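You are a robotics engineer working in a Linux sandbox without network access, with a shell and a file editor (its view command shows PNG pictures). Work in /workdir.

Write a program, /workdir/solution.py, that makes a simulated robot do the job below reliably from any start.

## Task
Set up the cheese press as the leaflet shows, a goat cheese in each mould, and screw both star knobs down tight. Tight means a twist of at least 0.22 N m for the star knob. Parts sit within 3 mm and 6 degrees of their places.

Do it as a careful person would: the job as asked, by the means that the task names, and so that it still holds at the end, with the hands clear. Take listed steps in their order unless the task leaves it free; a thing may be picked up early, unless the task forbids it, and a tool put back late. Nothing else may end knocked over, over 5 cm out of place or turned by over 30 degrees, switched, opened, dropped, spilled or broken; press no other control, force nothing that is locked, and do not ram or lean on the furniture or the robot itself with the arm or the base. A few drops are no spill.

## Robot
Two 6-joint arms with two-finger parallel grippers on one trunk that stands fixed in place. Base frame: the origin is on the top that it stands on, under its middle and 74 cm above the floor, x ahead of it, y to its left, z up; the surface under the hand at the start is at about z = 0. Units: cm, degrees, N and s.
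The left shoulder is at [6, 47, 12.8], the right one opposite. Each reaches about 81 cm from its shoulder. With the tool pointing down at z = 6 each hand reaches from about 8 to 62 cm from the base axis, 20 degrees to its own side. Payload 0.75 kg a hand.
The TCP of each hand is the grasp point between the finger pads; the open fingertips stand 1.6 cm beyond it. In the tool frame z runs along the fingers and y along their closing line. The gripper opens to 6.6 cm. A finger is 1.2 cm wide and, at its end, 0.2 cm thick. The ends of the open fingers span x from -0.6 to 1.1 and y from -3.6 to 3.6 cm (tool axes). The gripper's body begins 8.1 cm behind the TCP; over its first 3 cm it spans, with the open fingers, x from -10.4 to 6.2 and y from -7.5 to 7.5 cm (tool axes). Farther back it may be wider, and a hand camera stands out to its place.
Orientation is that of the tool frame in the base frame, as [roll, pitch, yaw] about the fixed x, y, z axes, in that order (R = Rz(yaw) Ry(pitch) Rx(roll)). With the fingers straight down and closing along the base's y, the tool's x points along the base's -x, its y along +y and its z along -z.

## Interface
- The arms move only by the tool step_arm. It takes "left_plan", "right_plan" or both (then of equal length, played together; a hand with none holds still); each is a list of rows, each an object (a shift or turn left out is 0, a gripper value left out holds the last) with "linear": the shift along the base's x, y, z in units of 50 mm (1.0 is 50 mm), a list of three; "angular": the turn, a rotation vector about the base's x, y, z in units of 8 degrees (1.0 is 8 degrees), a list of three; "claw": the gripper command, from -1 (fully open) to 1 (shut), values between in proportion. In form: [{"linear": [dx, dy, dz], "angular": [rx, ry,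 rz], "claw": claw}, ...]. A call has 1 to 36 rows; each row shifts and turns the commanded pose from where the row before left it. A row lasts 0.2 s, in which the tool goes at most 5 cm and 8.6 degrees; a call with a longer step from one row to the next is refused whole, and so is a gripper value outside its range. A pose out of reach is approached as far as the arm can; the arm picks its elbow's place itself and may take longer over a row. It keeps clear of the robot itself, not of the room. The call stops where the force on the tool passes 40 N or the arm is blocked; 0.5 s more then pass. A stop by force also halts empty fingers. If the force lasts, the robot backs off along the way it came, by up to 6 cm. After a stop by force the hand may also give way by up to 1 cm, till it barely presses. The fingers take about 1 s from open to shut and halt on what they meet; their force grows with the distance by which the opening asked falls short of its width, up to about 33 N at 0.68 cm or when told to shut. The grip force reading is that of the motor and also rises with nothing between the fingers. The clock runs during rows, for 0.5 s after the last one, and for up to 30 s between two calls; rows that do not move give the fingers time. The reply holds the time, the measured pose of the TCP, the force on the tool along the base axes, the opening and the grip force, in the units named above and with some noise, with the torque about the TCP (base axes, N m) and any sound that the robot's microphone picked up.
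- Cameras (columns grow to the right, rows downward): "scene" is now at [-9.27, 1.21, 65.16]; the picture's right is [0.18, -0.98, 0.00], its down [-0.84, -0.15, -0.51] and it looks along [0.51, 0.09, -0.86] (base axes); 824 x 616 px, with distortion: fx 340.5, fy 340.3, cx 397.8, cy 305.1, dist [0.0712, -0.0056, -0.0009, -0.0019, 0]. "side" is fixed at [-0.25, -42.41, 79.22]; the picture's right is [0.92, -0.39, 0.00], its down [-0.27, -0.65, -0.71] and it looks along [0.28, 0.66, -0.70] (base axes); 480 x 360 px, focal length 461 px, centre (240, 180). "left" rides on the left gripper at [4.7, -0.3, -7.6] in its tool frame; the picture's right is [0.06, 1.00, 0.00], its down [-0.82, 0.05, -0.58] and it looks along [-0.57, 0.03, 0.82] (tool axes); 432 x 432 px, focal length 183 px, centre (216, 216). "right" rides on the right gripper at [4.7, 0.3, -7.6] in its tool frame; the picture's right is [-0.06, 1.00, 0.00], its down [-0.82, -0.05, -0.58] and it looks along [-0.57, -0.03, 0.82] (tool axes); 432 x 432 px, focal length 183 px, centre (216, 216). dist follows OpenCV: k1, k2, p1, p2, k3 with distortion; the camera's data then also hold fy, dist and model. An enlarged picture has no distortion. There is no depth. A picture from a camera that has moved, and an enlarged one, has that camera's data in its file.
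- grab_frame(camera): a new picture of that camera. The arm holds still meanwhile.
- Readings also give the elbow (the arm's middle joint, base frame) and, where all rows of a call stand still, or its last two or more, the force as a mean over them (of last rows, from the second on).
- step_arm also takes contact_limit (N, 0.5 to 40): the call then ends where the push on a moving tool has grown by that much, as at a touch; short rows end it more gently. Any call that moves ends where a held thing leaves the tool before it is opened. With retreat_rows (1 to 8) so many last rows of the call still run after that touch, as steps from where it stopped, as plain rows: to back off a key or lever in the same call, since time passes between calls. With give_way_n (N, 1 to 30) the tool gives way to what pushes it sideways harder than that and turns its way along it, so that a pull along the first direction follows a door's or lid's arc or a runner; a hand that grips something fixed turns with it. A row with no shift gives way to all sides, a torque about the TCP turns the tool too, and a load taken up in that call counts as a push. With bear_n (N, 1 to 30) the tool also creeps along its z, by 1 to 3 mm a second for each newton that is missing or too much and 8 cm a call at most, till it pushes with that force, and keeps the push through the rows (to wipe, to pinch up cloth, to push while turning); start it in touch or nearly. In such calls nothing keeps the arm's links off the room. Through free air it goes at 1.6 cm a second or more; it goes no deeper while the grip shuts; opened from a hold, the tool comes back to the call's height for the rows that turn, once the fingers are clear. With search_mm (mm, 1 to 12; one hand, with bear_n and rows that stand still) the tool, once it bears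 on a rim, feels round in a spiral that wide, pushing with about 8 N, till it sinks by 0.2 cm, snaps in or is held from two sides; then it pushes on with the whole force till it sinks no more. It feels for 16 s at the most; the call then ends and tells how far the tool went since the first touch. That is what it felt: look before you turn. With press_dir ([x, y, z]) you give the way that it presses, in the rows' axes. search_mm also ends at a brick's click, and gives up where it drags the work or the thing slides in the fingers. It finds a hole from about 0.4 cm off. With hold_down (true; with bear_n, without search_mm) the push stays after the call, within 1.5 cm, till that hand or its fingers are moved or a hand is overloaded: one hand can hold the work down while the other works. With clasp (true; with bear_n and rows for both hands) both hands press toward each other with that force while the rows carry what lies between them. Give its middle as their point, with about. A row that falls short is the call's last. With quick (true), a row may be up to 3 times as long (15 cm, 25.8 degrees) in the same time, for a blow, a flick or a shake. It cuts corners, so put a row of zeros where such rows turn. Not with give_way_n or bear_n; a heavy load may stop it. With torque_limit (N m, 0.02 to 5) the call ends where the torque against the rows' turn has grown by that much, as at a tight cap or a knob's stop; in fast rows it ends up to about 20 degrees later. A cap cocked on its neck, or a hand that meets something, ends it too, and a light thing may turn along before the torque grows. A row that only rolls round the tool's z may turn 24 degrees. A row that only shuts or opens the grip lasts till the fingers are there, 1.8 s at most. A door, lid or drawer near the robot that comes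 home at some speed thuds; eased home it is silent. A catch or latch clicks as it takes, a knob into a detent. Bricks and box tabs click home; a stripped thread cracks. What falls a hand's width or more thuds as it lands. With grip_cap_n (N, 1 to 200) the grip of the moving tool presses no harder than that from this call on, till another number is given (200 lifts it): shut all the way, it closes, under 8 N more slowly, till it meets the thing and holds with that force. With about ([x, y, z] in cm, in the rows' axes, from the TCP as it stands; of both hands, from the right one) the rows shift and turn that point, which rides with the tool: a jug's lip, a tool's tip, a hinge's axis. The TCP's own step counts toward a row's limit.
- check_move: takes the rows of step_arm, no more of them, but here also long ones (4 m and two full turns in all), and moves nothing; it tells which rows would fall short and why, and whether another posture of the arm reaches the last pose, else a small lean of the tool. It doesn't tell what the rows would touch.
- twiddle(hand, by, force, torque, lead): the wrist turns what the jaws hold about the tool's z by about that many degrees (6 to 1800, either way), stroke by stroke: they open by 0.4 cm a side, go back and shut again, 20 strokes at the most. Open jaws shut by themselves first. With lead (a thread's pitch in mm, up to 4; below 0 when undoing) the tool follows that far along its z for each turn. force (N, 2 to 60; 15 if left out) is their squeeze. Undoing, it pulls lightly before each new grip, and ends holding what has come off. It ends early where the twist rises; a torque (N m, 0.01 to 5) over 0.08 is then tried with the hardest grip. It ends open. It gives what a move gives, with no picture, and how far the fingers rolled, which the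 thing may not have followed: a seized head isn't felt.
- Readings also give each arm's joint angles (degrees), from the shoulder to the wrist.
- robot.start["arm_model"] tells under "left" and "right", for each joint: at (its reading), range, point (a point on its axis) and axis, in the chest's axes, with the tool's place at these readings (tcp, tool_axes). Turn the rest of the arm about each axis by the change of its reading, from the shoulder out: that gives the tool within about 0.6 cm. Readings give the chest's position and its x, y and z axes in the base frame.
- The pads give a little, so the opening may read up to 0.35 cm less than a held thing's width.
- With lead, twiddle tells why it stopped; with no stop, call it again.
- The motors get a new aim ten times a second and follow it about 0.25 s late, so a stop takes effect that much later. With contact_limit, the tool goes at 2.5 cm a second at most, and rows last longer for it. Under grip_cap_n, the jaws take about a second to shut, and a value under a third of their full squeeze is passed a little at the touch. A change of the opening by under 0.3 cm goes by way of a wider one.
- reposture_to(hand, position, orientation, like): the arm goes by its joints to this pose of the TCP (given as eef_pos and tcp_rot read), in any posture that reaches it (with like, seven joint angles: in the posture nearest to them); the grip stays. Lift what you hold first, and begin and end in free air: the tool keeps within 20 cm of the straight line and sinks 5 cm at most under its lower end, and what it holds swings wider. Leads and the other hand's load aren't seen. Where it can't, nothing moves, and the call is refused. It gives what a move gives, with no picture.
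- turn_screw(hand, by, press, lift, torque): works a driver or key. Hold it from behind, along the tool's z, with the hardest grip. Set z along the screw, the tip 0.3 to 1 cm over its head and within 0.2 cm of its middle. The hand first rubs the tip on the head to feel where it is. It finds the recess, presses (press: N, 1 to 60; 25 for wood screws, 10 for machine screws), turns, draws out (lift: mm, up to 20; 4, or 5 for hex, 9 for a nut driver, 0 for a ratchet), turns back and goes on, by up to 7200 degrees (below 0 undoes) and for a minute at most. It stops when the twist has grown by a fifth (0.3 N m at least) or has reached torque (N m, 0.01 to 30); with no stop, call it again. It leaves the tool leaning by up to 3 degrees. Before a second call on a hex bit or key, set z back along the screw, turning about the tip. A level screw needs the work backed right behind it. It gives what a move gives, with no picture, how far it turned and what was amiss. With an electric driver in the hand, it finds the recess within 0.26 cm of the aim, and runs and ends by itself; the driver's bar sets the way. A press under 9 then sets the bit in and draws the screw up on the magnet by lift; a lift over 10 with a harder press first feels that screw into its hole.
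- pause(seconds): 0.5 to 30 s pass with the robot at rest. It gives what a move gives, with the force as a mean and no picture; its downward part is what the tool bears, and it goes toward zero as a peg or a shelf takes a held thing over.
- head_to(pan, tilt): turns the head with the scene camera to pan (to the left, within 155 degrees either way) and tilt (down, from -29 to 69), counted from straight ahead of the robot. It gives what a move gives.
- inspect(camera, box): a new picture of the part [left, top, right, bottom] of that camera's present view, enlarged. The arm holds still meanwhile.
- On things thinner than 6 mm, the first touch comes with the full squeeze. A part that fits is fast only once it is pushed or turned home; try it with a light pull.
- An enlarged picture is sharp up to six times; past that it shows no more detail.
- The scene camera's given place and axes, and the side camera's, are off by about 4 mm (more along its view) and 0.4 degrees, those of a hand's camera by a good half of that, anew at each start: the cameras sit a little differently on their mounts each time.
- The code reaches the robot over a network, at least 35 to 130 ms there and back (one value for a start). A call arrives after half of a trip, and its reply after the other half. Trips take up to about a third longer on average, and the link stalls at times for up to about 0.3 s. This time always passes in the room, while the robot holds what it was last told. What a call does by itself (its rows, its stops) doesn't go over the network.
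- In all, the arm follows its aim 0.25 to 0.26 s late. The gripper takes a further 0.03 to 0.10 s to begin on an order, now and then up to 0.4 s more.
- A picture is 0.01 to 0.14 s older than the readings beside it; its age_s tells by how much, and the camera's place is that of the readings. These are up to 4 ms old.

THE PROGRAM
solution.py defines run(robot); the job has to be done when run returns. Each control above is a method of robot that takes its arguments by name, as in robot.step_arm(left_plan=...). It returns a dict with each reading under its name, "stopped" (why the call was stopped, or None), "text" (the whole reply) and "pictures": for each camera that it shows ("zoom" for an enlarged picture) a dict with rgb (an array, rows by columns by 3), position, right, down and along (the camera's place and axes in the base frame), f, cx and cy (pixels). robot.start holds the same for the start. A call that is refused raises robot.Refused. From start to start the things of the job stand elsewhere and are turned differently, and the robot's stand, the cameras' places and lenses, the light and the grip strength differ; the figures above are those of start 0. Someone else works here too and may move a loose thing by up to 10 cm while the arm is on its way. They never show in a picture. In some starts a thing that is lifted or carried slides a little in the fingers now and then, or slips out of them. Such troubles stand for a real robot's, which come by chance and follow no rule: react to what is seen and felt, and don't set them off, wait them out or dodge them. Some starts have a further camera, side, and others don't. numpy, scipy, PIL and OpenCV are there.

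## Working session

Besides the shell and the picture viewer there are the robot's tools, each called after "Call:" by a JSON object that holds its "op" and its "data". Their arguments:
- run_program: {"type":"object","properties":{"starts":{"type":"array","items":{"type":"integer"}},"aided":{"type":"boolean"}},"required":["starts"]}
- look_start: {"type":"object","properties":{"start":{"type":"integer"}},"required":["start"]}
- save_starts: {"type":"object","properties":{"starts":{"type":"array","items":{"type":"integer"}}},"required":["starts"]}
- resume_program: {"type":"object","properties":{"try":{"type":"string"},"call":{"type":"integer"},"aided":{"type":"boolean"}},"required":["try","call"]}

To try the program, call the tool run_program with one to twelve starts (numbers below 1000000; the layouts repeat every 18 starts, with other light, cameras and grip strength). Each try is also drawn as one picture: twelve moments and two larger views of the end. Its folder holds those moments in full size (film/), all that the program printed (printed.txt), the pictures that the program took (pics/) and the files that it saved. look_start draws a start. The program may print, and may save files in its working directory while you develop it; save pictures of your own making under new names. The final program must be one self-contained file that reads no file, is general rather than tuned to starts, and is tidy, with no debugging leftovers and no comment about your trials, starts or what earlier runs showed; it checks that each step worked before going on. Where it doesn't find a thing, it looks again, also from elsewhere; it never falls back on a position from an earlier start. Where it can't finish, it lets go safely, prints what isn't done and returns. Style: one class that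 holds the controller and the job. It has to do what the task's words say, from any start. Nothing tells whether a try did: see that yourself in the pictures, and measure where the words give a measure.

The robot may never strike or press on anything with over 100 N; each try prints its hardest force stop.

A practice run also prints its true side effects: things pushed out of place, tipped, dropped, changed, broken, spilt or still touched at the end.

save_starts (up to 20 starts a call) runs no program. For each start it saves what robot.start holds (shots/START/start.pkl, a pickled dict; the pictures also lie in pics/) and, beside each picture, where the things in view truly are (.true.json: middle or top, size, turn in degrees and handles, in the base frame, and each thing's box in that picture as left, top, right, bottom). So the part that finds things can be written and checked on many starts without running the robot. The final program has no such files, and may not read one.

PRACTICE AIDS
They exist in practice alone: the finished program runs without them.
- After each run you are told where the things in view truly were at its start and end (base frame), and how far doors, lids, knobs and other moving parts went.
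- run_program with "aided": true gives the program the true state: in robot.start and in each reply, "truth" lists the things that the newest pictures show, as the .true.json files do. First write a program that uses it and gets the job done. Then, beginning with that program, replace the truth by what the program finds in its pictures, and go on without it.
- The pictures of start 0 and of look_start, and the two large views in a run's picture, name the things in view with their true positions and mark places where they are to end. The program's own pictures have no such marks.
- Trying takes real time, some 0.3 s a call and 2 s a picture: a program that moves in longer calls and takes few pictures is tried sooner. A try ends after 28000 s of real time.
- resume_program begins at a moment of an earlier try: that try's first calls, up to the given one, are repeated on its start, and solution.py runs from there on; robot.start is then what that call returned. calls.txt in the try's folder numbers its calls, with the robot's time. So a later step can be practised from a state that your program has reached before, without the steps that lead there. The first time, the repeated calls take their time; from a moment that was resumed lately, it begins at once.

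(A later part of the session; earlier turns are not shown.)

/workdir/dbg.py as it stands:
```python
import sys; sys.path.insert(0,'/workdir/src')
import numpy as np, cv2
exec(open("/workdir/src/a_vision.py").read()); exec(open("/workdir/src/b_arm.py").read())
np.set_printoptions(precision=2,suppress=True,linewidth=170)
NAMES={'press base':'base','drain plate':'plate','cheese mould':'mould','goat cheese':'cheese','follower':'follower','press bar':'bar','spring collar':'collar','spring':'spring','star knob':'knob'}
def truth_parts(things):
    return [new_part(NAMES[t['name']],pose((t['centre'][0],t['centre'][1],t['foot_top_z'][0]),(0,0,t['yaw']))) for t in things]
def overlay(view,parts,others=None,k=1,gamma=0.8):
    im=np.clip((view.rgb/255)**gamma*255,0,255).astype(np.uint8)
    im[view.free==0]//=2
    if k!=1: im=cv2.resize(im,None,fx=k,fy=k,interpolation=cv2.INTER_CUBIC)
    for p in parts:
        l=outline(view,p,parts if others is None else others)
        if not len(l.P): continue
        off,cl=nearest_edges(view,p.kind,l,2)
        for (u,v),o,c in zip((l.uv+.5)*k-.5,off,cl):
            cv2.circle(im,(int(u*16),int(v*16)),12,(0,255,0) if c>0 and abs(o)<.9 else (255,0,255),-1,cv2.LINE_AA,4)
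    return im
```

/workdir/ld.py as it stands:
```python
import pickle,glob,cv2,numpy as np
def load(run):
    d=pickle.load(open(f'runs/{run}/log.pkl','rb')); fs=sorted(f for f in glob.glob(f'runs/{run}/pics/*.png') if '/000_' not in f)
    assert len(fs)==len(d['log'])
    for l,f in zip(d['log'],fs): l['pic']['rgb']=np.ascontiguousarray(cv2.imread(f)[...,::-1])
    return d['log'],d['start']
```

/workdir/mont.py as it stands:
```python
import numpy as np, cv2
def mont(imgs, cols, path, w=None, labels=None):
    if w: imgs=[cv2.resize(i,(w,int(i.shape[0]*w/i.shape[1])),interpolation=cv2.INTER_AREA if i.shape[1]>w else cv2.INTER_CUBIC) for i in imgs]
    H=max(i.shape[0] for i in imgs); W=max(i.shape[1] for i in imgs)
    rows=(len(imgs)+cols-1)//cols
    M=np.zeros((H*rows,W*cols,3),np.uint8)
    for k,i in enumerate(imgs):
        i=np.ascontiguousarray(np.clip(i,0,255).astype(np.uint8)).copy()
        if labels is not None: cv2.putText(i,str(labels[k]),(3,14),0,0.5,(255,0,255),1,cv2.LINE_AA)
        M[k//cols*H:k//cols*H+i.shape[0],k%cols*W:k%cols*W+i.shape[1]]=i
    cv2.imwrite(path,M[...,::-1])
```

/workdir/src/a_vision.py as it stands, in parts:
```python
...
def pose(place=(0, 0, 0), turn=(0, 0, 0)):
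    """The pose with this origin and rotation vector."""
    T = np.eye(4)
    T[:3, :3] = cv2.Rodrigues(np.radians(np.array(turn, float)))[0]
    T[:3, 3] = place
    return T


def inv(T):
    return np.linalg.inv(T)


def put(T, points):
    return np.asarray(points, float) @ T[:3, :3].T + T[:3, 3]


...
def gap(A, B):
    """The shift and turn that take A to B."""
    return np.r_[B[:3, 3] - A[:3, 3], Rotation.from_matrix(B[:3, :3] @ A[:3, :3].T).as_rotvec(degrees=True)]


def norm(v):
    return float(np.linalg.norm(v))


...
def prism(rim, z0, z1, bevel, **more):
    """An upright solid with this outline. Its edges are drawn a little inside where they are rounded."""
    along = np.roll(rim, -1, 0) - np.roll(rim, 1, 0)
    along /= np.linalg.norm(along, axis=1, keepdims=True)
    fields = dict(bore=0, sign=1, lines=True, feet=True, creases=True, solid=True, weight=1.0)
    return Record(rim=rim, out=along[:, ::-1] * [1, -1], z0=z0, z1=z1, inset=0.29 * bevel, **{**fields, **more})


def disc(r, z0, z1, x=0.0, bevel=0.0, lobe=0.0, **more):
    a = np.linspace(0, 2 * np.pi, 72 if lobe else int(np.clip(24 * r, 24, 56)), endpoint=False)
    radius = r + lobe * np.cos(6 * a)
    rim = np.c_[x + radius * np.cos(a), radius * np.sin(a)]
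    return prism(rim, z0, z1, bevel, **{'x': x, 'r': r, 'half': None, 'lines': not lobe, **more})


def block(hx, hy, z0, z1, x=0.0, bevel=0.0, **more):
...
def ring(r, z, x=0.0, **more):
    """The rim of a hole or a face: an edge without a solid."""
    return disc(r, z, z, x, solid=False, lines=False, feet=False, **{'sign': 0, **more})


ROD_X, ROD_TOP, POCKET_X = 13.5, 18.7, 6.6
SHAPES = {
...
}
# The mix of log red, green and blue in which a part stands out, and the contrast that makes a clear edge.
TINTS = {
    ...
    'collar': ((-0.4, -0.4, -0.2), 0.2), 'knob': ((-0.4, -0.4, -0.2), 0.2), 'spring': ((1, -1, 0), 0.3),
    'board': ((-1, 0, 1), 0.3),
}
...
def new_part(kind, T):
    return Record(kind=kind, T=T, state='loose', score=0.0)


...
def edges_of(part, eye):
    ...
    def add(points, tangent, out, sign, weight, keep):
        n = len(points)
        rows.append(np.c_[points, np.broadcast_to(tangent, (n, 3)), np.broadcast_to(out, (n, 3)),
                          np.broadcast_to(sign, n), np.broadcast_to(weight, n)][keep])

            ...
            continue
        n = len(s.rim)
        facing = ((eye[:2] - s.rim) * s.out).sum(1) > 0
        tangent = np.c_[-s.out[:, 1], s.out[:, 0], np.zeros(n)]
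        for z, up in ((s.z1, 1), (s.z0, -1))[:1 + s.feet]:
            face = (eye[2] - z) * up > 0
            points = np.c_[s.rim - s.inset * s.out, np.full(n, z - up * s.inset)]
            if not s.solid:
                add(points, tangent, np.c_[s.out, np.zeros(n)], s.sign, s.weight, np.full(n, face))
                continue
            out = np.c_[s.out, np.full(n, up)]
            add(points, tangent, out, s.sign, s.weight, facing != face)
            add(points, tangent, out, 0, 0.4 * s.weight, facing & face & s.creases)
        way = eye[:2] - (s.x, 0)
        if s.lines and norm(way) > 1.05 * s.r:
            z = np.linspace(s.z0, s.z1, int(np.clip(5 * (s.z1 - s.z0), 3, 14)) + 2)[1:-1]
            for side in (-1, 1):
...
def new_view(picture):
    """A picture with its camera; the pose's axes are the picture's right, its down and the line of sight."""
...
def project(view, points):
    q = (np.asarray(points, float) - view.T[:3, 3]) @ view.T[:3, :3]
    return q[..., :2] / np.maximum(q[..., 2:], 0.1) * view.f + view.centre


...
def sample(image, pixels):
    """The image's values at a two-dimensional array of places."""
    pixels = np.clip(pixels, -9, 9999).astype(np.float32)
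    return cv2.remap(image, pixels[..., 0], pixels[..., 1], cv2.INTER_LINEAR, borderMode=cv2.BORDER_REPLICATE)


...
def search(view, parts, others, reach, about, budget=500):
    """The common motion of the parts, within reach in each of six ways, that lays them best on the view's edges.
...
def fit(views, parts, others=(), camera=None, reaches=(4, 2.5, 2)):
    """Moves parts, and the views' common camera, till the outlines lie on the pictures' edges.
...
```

View /workdir/pics/a.png

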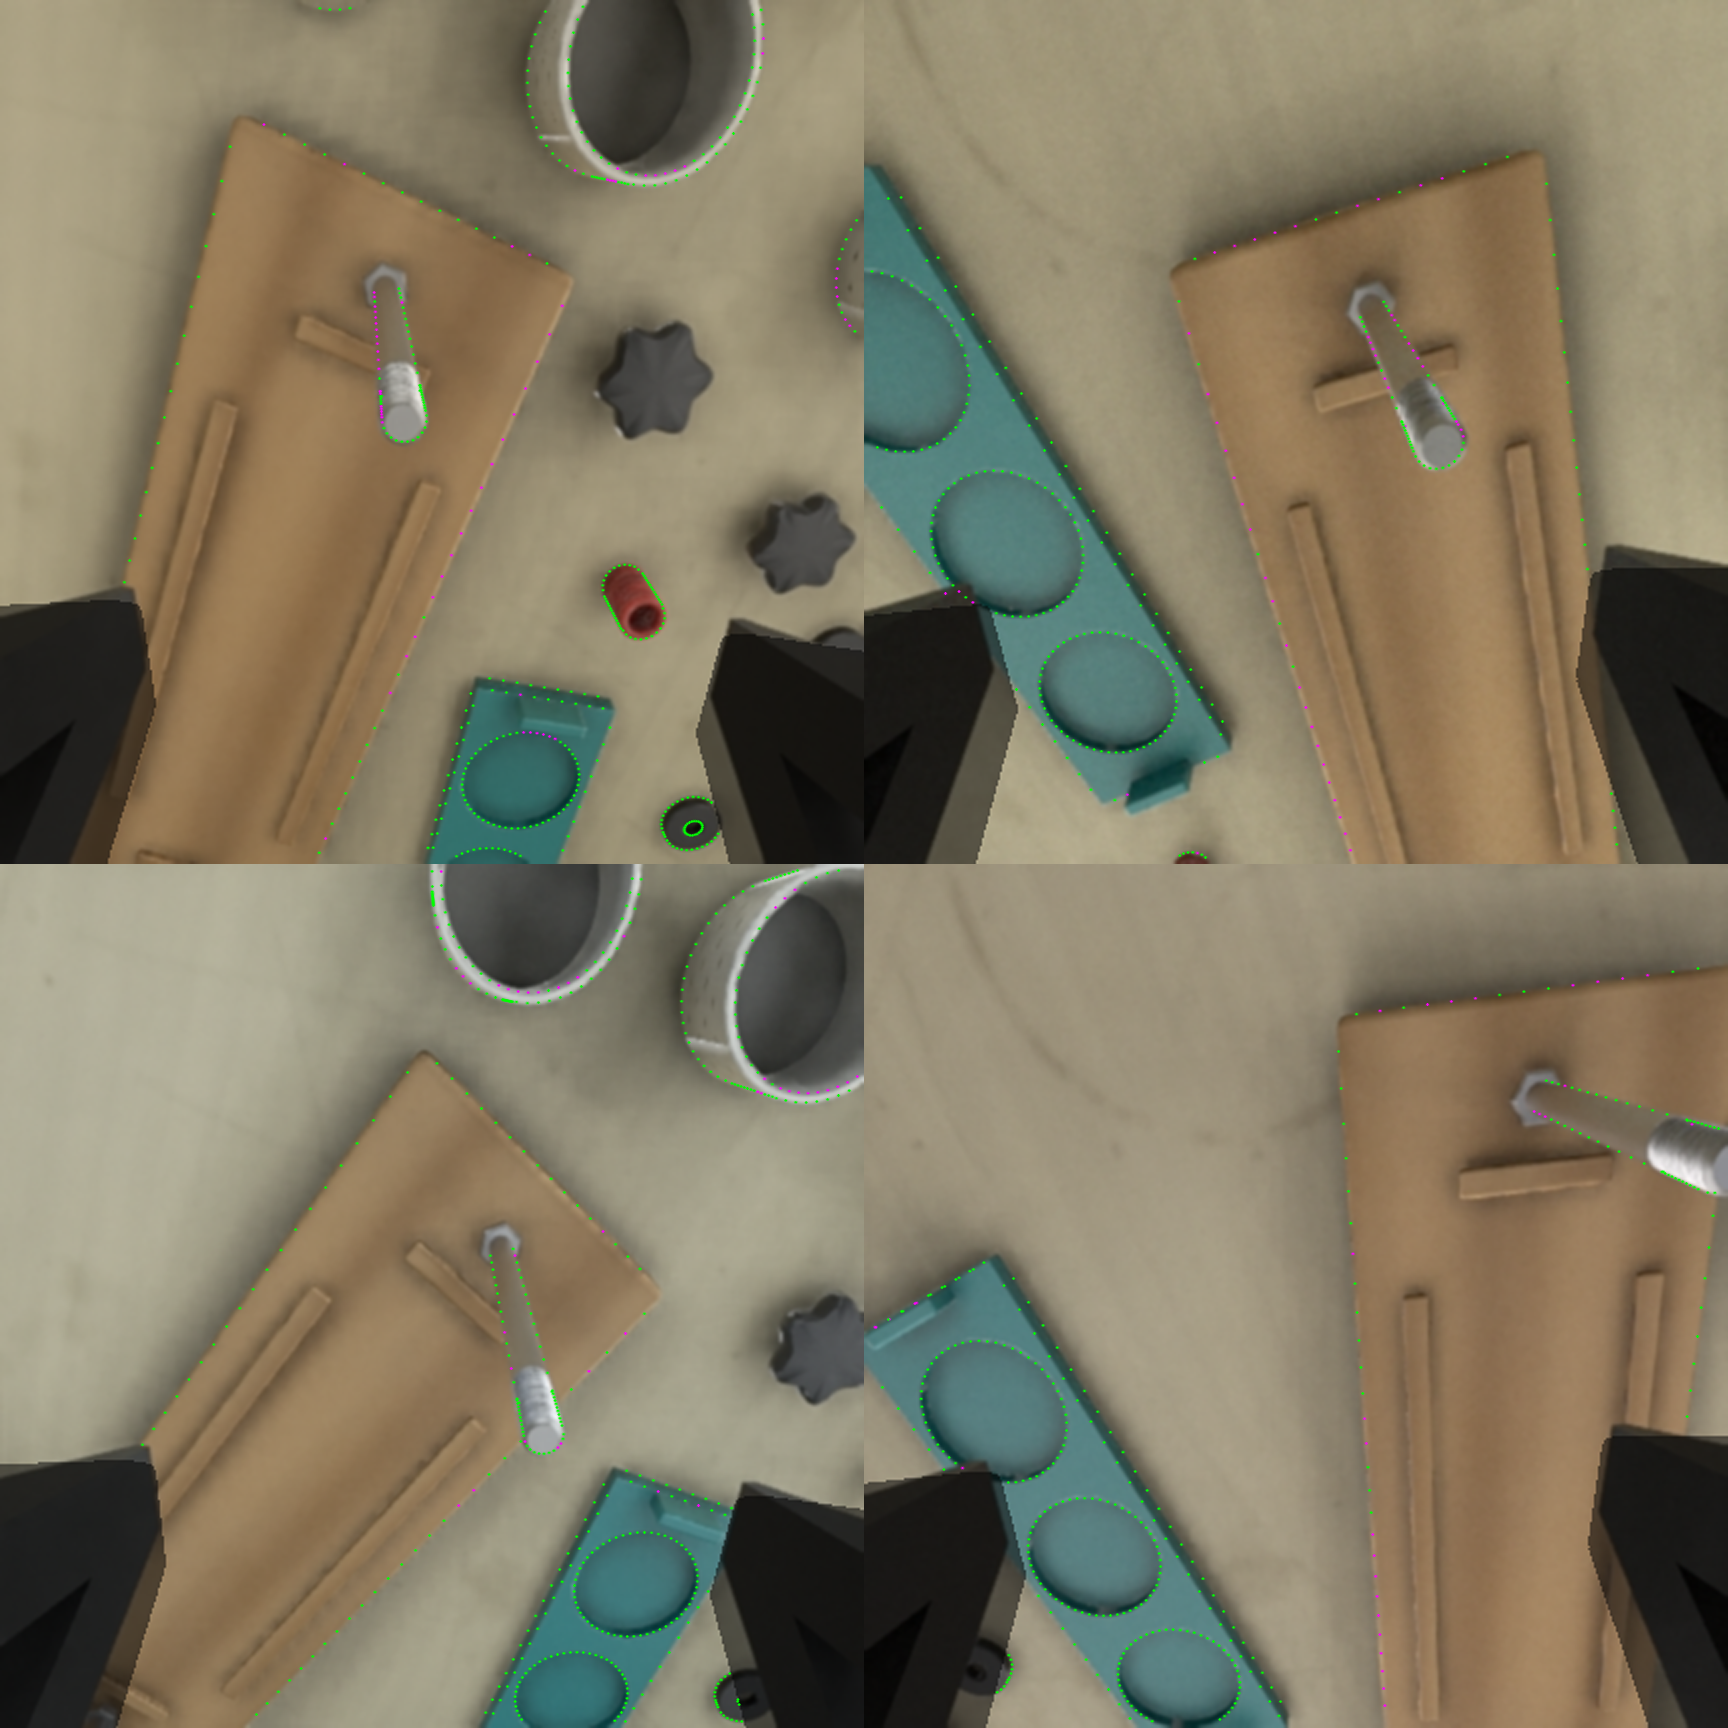

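```bash
cd /workdir && python - <<'E'
s=open('src/a_vision.py').read()
a=s.index("ROD_X, ROD_TOP"); b=s.index("# The mix of log red")
s=s[:a]+'''def flat(corners, z):
    """A chain of edges at the height z, drawn with its solid on the left."""
    sides = [np.linspace(a, b, int(3 * norm(np.subtract(b, a))) + 9)[1:-1] for a, b in zip(corners, corners[1:])]
    chain = prism(np.vstack(sides), z, z, 0, r=None, solid=False, lines=False, feet=False)
    chain.out = np.vstack([np.tile((s[1] - s[0])[::-1] * [1, -1] / norm(s[1] - s[0]), (len(s), 1)) for s in sides])
    return chain


BASE_TOP, ROD_X, ROD_TOP, POCKET_X, OPEN = 2.35, 13.5, 18.6, 6.6, 6.6
SHAPES = {
    'base': [block(16, 5.5, 0, BASE_TOP, bevel=0.28, creases=False)]
    + [disc(0.385, 3.0, 16.2, s * ROD_X, sign=0, feet=False, creases=False, weight=0.3) for s in (-1, 1)]
    + [disc(0.385, 16.2, ROD_TOP - 0.1, s * ROD_X, sign=0, feet=False, creases=False) for s in (-1, 1)],
    'plate': [block(11, 3.1, 0, 1.08)] + [ring(2.66, 1.08, k * POCKET_X) for k in (-1, 0, 1)]
    + [block(0.25, 1.4, 1.0, 3.0, s * 10.75, bevel=0.1, feet=False, weight=0.0) for s in (-1, 1)],
    'mould': [disc(2.6, 0, 5.6, bore=2.4, sign=0, bevel=0.05, creases=False), ring(2.37, 5.6, sign=1)],
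    'cheese': [disc(2.15, 0, 3.8, bevel=0.2, sign=0)],
    'follower': [disc(2.25, 0, 0.75, bevel=0.15, creases=False), disc(0.85, 0.75, 4, bevel=0.1, feet=False)],
    'bar': [block(15.5, 1.7, 0, 1.56)] + [ring(0.46, 1.56, s * ROD_X) for s in (-1, 1)],
    'collar': [disc(1.39, 0, 0.75, bevel=0.05, creases=False), ring(0.45, 0.75)],
    'spring': [disc(0.88, 0, 3.5, bevel=0.15, creases=False), ring(0.58, 3.4)],
    'knob': [disc(1.8, 1.3, 2.6, lobe=0.22, bevel=0.2, creases=False), disc(0.8, 0, 1.3, weight=0.0)],
    'board': [block(12, 3.5, 0, 1.2, bevel=0.3, creases=False)],
    'fingers': [flat([(2.35, -3.55), (0.55, 1.6), (-0.5, 1.6), (-1.2, -3.05)], s * OPEN / 2) for s in (-1, 1)],
}
'''+s[b:]
s=s.replace("'board': ((-1, 0, 1), 0.3),","'board': ((-1, 0, 1), 0.3), 'fingers': ((-0.4, -0.4, -0.2), 0.3),")
s=s.replace("np.full(n, face))","np.full(n, face or not s.r))")
open('src/a_vision.py','w').write(s)
E
cat > t9.py <<'E'
from dbg import *
from ld import load
from mont import mont
import pickle
def tool(r,h):
    T=pose(r[h+'_eef_pos']); T[:3,:3]=Rotation.from_euler('xyz',r[h+'_tcp_rot'],degrees=True).as_matrix(); return T
ims=[];res=[]
for s in (3,4,8,9,13,17):
    L,st=load(f'005_start{s}')
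    for h in ('left','right'):
        out=[]
        for l in L:
            if l['cam']!=h or l['tag'] not in('b','z'): continue
            v=new_view(l['pic']); v.T=inv(tool(l['read'],h))@v.T; T0=v.T
            F=new_part('fingers',pose(turn=(90,0,0)))
            m,sc=search(v,[F],[],(.6,.6,.6,0,0,0),np.zeros(3),1500); v.T=inv(m)@v.T
            fit([v],[(F,np.zeros(6))],camera=[.2,.2,.2,0,0,0])
            out.append(np.r_[gap(T0,v.T)[:3]*10,F.score])
            if l['tag']=='z' and s in(3,8): ims.append(overlay(v,[F],k=2,gamma=.5))
        out=np.array(out); print(s,h,np.median(out,0),out.std(0),out[-2]); res.append(np.median(out,0))
print(np.mean(res,0),np.std(res,0))
mont(ims,2,'pics/a.png')
E
python t9.py
```

```text
Traceback (most recent call last):
  File "/workdir/t9.py", line 16, in <module>
    m,sc=search(v,[F],[],(.6,.6,.6,0,0,0),np.zeros(3),1500); v.T=inv(m)@v.T
         ~~~~~~^^^^^^^^^^^^^^^^^^^^^^^^^^^^^^^^^^^^^^^^^^^^
  File "<string>", line 272, in search
  File "<string>", line 244, in outline
  File "<string>", line 162, in edges_of
AttributeError: 'types.SimpleNamespace' object has no attribute 'x'
```

View /workdir/pics/a.png

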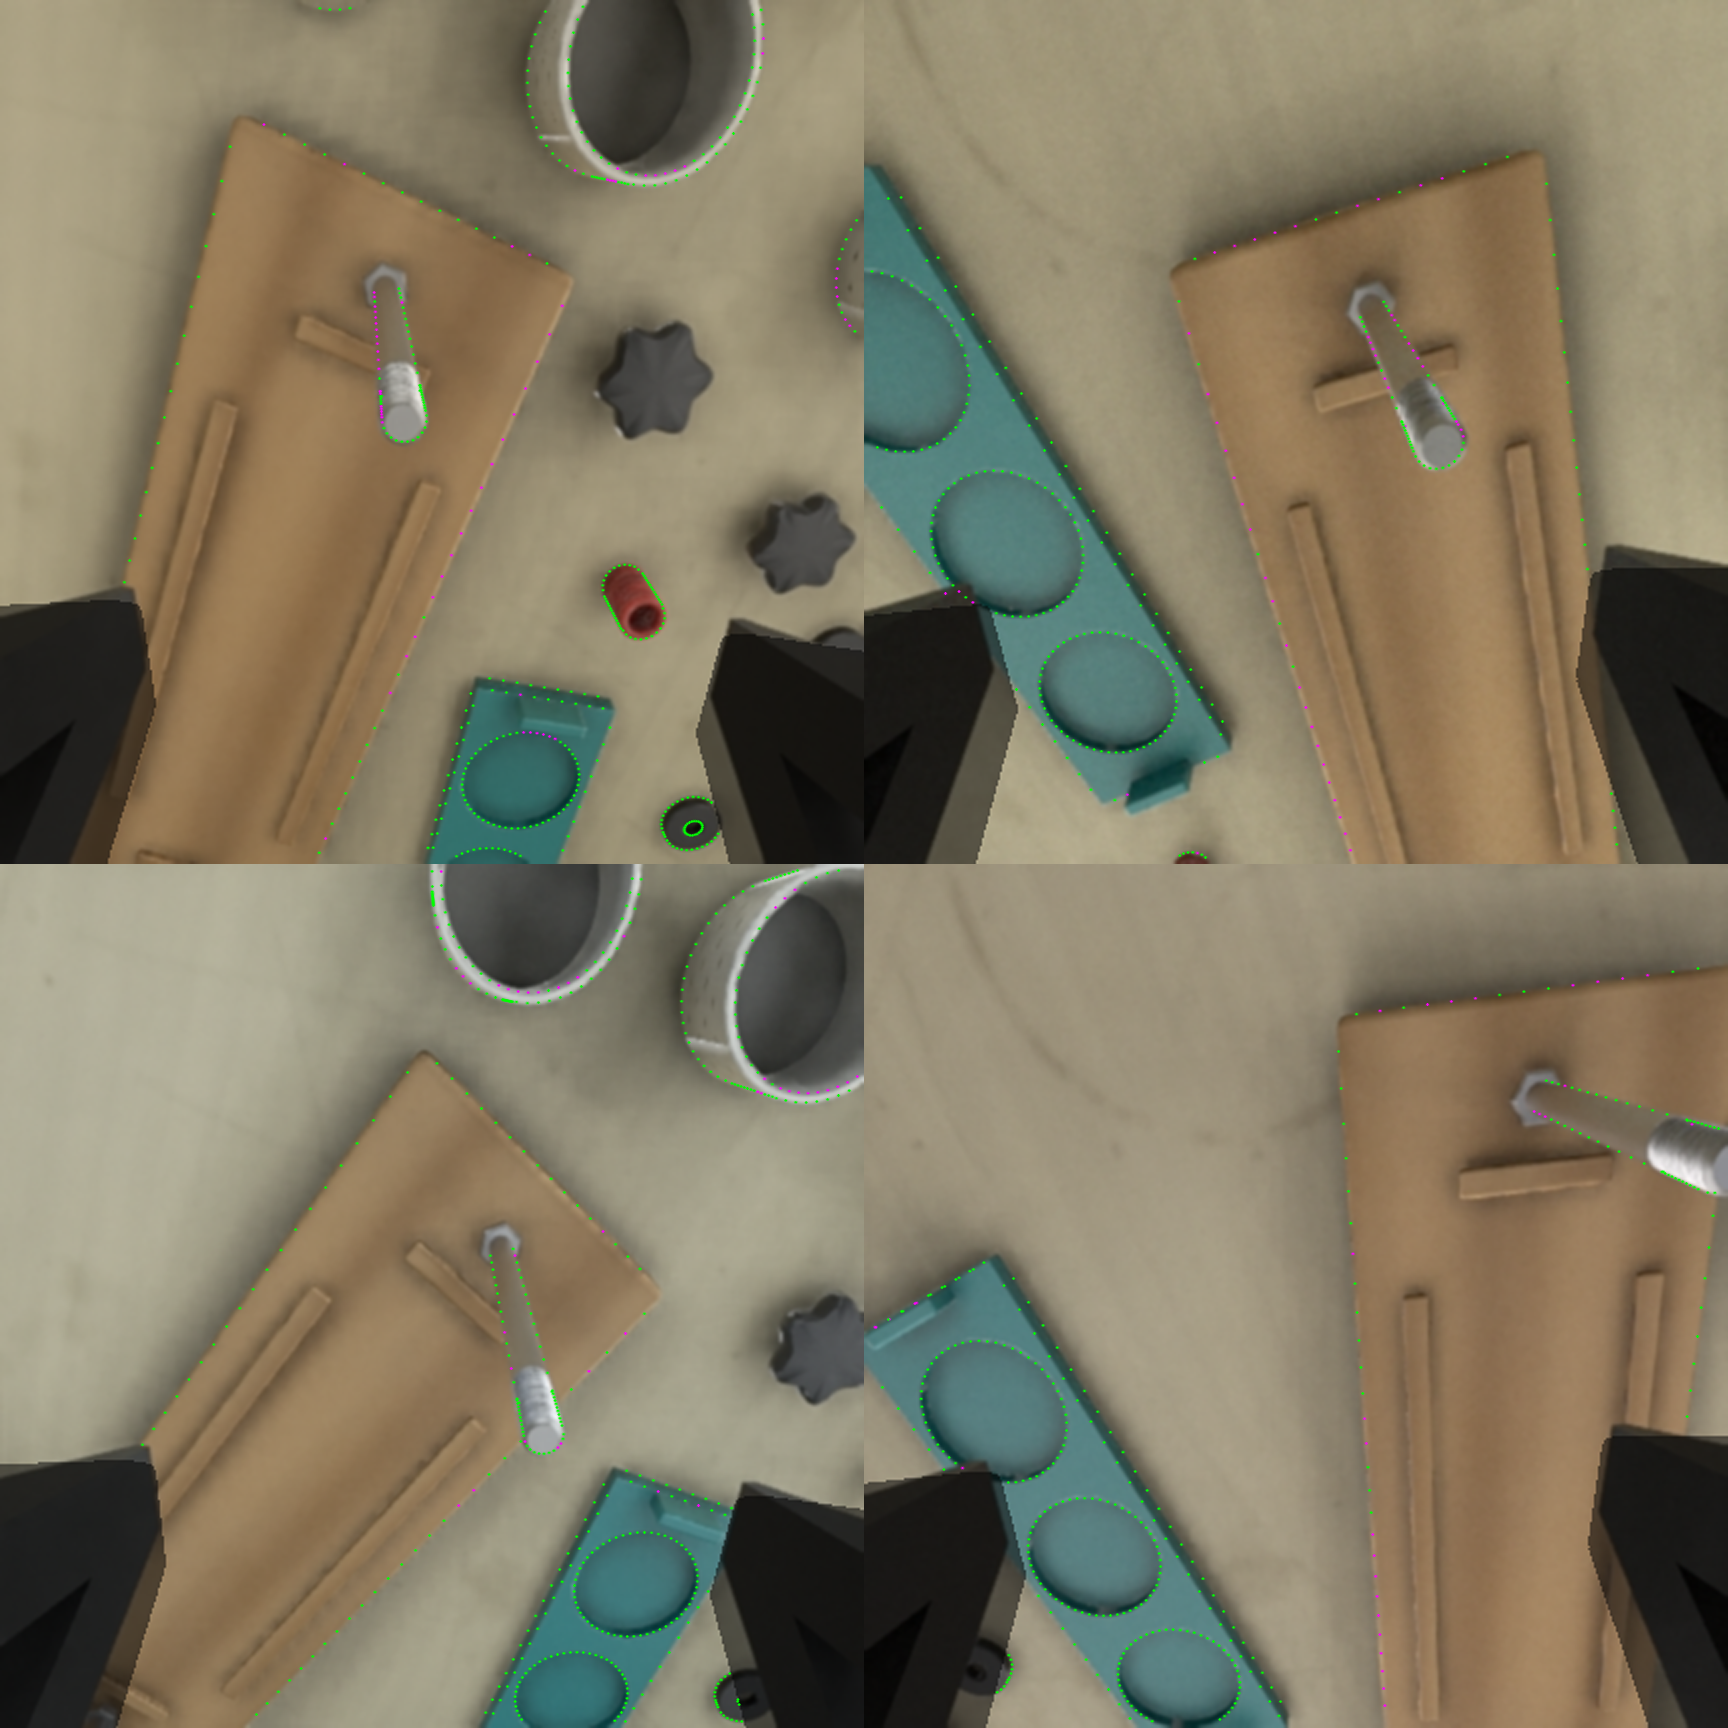

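```bash
cd /workdir && sed -i 's/z, z, 0, r=None, solid=False/z, z, 0, x=0, r=None, solid=False/' src/a_vision.py && sed -i "s/ims.append(overlay(v,\[F\],k=2,gamma=.5))/ims.append(overlay(v,[F],k=2,gamma=.5)[430:])/" t9.py && python t9.py
```

```text
3 left [-0.04 -0.89 -2.41  0.84] [0.31 0.19 0.19 0.03] [ 0.41 -1.2  -2.76  0.84]
3 right [-3.58  0.14  0.45  0.77] [0.27 0.12 0.1  0.03] [-3.17  0.    0.49  0.76]
4 left [0.07 0.17 0.92 0.89] [0.27 0.22 0.17 0.03] [0.18 0.23 0.99 0.83]
4 right [-1.13 -1.06  0.9   0.88] [0.18 0.15 0.36 0.04] [-1.1  -1.04  0.88  0.89]
8 left [-0.01  0.09 -1.27  0.92] [0.22 0.37 0.22 0.03] [-0.03 -0.5  -1.62  0.96]
8 right [-3.74 -0.45 -1.81  0.76] [0.2  0.29 0.15 0.05] [-3.43 -0.93 -1.52  0.76]
9 left [-6.09 -0.1   6.2   0.75] [0.13 0.26 0.16 0.06] [-6.   -0.23  6.38  0.9 ]
9 right [-1.92  1.42  1.87  0.87] [0.14 0.28 0.07 0.02] [-1.96  1.19  1.82  0.85]
13 left [-0.08 -0.29 -1.98  0.95] [0.25 0.25 0.18 0.03] [-0.08 -0.27 -2.39  0.88]
13 right [-5.61 -0.04  1.23  0.74] [0.1  0.11 0.27 0.04] [-5.84  0.2   1.21  0.75]
17 left [-3.59 -2.48  0.31  0.71] [0.27 0.25 0.44 0.03] [-4.08 -2.53 -0.29  0.73]
17 right [ 0.21 -0.27 -2.84  0.91] [0.2  0.15 0.28 0.01] [ 0.07 -0.36 -2.91  0.92]
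[-2.13 -0.31  0.13  0.83] [2.22 0.88 2.38 0.08]
```

View /workdir/pics/a.png

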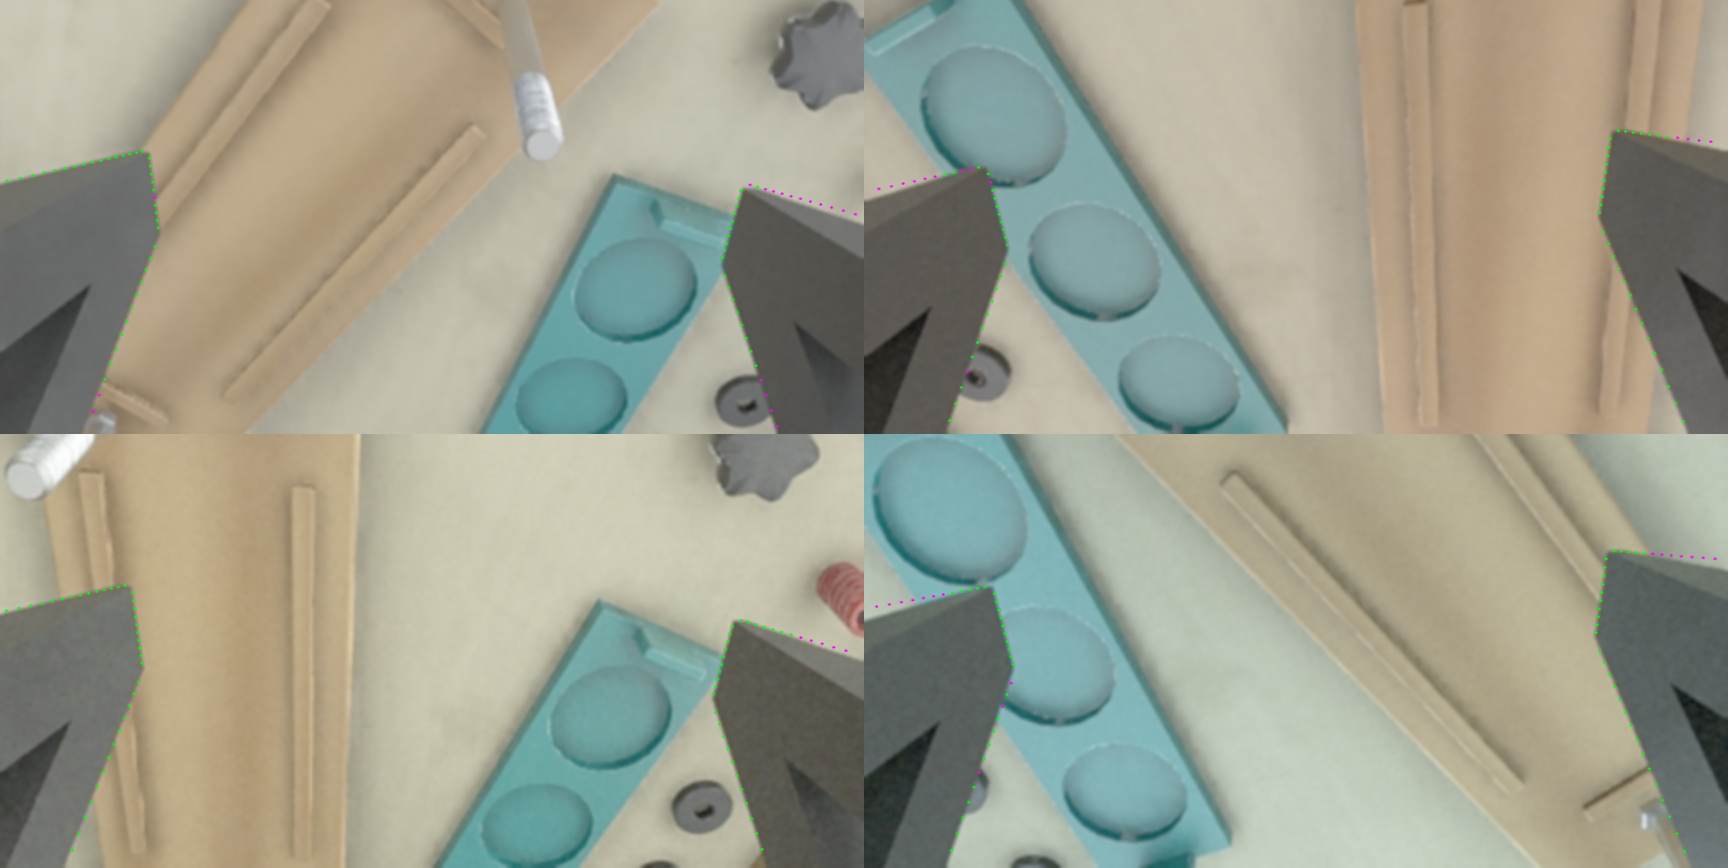

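Call:
{"op": "save_starts", "data": {"starts": [100,101,102,103,104,105,106,107,108,109,110,111,112,113,114,115,116,117]}}

```text
shots/100: start.pkl, pics/000_scene.true.json, pics/000_right.true.json, pics/000_left.true.json, pics/000_side.true.json
shots/101: start.pkl, pics/000_scene.true.json, pics/000_right.true.json, pics/000_left.true.json, pics/000_side.true.json
shots/102: start.pkl, pics/000_scene.true.json, pics/000_right.true.json, pics/000_left.true.json, pics/000_side.true.json
shots/103: start.pkl, pics/000_scene.true.json, pics/000_right.true.json, pics/000_left.true.json, pics/000_side.true.json
shots/104: start.pkl, pics/000_scene.true.json, pics/000_right.true.json, pics/000_left.true.json, pics/000_side.true.json
shots/105: start.pkl, pics/000_scene.true.json, pics/000_right.true.json, pics/000_left.true.json, pics/000_side.true.json
shots/106: start.pkl, pics/000_scene.true.json, pics/000_right.true.json, pics/000_left.true.json, pics/000_side.true.json
shots/107: start.pkl, pics/000_scene.true.json, pics/000_right.true.json, pics/000_left.true.json, pics/000_side.true.json
shots/108: start.pkl, pics/000_scene.true.json, pics/000_right.true.json, pics/000_left.true.json, pics/000_side.true.json
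shots/109: start.pkl, pics/000_scene.true.json, pics/000_right.true.json, pics/000_left.true.json, pics/000_side.true.json
shots/110: start.pkl, pics/000_scene.true.json, pics/000_right.true.json, pics/000_left.true.json, pics/000_side.true.json
shots/111: start.pkl, pics/000_scene.true.json, pics/000_right.true.json, pics/000_left.true.json, pics/000_side.true.json
shots/112: start.pkl, pics/000_scene.true.json, pics/000_right.true.json, pics/000_left.true.json, pics/000_side.true.json
shots/113: start.pkl, pics/000_scene.true.json, pics/000_right.true.json, pics/000_left.true.json, pics/000_side.true.json
shots/114: start.pkl, pics/000_scene.true.json, pics/000_right.true.json, pics/000_left.true.json, pics/000_side.true.json
shots/115: start.pkl, pics/000_scene.true.json, pics/000_right.true.json, pics/000_left.true.json, pics/000_side.true.json
shots/116: start.pkl, pics/000_scene.true.json, pics/000_right.true.json, pics/000_left.true.json, pics/000_side.true.json
shots/117: start.pkl, pics/000_scene.true.json, pics/000_right.true.json, pics/000_left.true.json, pics/000_side.true.json
```

```bash
cd /workdir && sed -i 's/flat(\[(2.35, -3.55), (0.55, 1.6)/flat([(0.95, 0.4), (0.55, 1.6)/' src/a_vision.py && cat > t10.py <<'E'
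from dbg import *
import pickle,glob
def tool(r,h):
    T=pose(r[h+'_eef_pos']); T[:3,:3]=Rotation.from_euler('xyz',r[h+'_tcp_rot'],degrees=True).as_matrix(); return T
res={'left':[],'right':[]}
for f in sorted(glob.glob('shots/*/start.pkl')):
    st=pickle.load(open(f,'rb'))
    for h in ('left','right'):
        v=new_view(st['pictures'][h]); v.T=inv(tool(st,h))@v.T; T0=v.T
        F=new_part('fingers',pose(turn=(90,0,0)))
        m,sc=search(v,[F],[],(.8,.6,.8,0,0,0),np.zeros(3),3000); v.T=inv(m)@v.T
        fit([v],[(F,np.zeros(6))],camera=[.2,.2,.2,0,0,0])
        res[h].append(np.r_[gap(T0,v.T)[:3]*10,F.score,T0[:3,3]])
for h in res:
    r=np.array(res[h]); print(h,len(r),r.mean(0),r.std(0),r[:,3].min()); 
    print(np.linalg.eigh(np.cov(r[:,:3].T)))
O=pickle.load(open('t3.pkl','rb'))
for s in O:
    for h in res: print(s,h,O[s][h].errors[14:17]*10,np.sqrt(np.diag(O[s][h].doubt))[14:17]*10)
E
python t10.py
```

```text
left 36 [-3.37  0.06  0.94  0.94  4.7  -0.28 -7.64] [2.06 1.4  2.56 0.06 0.04 0.04 0.02] 0.6574446588027768
EighResult(eigenvalues=array([1.53, 1.88, 9.71]), eigenvectors=array([[ 0.68, -0.45, -0.58],
       [-0.45, -0.88,  0.16],
       [ 0.58, -0.15,  0.8 ]]))
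right 36 [-2.75 -0.14  0.36  0.96  4.69  0.29 -7.59] [1.95 1.11 2.34 0.04 0.05 0.05 0.01] 0.8407639759342845
EighResult(eigenvalues=array([1.16, 1.86, 7.82]), eigenvectors=array([[-0.17, -0.79, -0.59],
       [ 0.98, -0.12, -0.13],
       [ 0.03, -0.61,  0.8 ]]))
3 left [ 2.06 -0.97 -0.48] [0.74 0.8  1.88]
3 right [-0.09 -0.2   1.12] [1.27 1.39 1.9 ]
4 left [2.32 1.03 0.08] [0.74 0.8  1.89]
4 right [1.62 0.94 0.45] [1.26 1.38 1.9 ]
8 left [ 2.53  0.35 -0.17] [0.74 0.8  1.89]
8 right [ 0.35  0.74 -0.4 ] [1.26 1.4  1.91]
9 left [-2.51 -0.53  0.57] [0.75 0.8  1.89]
9 right [0.09 2.42 0.56] [1.27 1.39 1.9 ]
13 left [ 3.07 -0.65 -0.33] [0.75 0.79 1.9 ]
13 right [-0.96 -0.3   0.44] [1.26 1.38 1.9 ]
17 left [-1.08 -0.7   0.75] [0.74 0.8  1.88]
17 right [4.59 0.64 0.86] [1.26 1.38 1.89]
```

```bash
cd /workdir && python - <<'E'
s=open('src/a_vision.py').read()
s=s.replace("flat([(0.95, 0.4), (0.55, 1.6), (-0.5, 1.6), (-1.2, -3.05)]","flat([(1.25, 0.35), (0.85, 1.55), (-0.2, 1.55), (-0.9, -3.1)]")
open('src/a_vision.py','w').write(s)
E
cat > t11.py <<'E'
from dbg import *
import pickle,glob,json
from collections import defaultdict
D=defaultdict(list)
LEV=dict(base=(2.35,4),plate=(1,2.5),mould=(5.6,2.0),cheese=(3.8,1.7),follower=(.8,1.8),bar=(1.5,1.2),collar=(.7,1.0),spring=(1.8,.5))
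for f in sorted(glob.glob('shots/*/start.pkl')):
    st=pickle.load(open(f,'rb')); pic=st['pictures']['scene']
    K=np.array([[pic['f'],0,pic['cx']-.5],[0,pic['f'],pic['cy']-.5],[0,0,1]])
    pic=dict(pic); pic['rgb']=cv2.undistort(np.asarray(pic['rgb']),K,np.array(pic['dist']))
    v=new_view(pic); v.log=np.log(pic['rgb'].astype(np.float32)+12)
    P=truth_parts(json.load(open(f.replace('start.pkl','pics/000_scene.true.json')))['things'])
    m,_=search(v,P,P,(1.5,1.5,0,0,0,0),np.zeros(3)); v.T=inv(m)@v.T
    g=np.stack(np.meshgrid(np.arange(5,50.),np.arange(-25,50.),[0]),-1)[:,:,0]
    tab=np.median(sample(v.log,project(v,g)).reshape(-1,3),0); D['table'].append(np.exp(tab)-12)
    for p in P:
        z,r=LEV[p.kind]; a=np.random.rand(60)*6.28; rr=r*np.sqrt(np.random.rand(60))
        pts=put(p.T,np.c_[rr*np.cos(a),rr*np.sin(a),0*a+z]); D[p.kind].append(np.median(sample(v.log,project(v,pts)[None])[0],0)-tab)
    c=[p.T[:3,3] for p in P if p.kind=='cheese']
    if len(c)==3: D['board'].append(np.median(sample(v.log,project(v,[np.add(x,(-3.2,0,0)) for x in c])[None])[0],0)-tab)
M=np.array([[1/3,1/3,1/3],[1,-1,0],[.5,.5,-1]])
for k,d in D.items():
    d=np.array(d)
    if k!='table': d=d@M.T
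    print(k.ljust(9),len(d),*np.percentile(d,[3,25,50,75,97],axis=0).T)
E
python t11.py
```

```text
table     36 [104.03 123.61 128.63 140.25 154.65] [ 98.42 115.39 119.94 127.42 139.56] [ 78.67  93.86  97.24 106.61 113.12]
base      36 [-0.21 -0.18 -0.16 -0.16 -0.13] [0.14 0.15 0.16 0.16 0.17] [0.21 0.22 0.23 0.23 0.25]
plate     36 [-0.35 -0.31 -0.29 -0.27 -0.24] [-0.54 -0.52 -0.5  -0.48 -0.45] [-0.45 -0.44 -0.43 -0.42 -0.4 ]
mould     108 [-0.74 -0.66 -0.62 -0.56 -0.46] [-0.08 -0.07 -0.06 -0.05 -0.05] [-0.14 -0.13 -0.12 -0.12 -0.1 ]
cheese    108 [0.33 0.38 0.4  0.42 0.44] [-0.04 -0.04 -0.04 -0.03 -0.03] [-0.04 -0.03 -0.02 -0.02 -0.01]
follower  108 [-0.38 -0.26 -0.21 -0.16 -0.1 ] [0.09 0.11 0.11 0.12 0.14] [0.47 0.54 0.58 0.64 0.76]
bar       36 [-1.17 -0.36 -0.33 -0.31 -0.3 ] [-0.01  0.16  0.17  0.17  0.19] [-0.07  0.25  0.26  0.27  0.29]
collar    108 [-1.02 -0.86 -0.68 -0.64 -0.58] [-0.09 -0.08 -0.07 -0.07 -0.05] [-0.21 -0.2  -0.18 -0.17 -0.15]
spring    36 [-0.76 -0.7  -0.66 -0.61 -0.54] [0.45 0.48 0.54 0.58 0.66] [0.1  0.14 0.16 0.2  0.25]
board     36 [-0.41 -0.36 -0.35 -0.32 -0.3 ] [-0.32 -0.3  -0.29 -0.28 -0.25] [-0.5  -0.49 -0.49 -0.48 -0.47]
```

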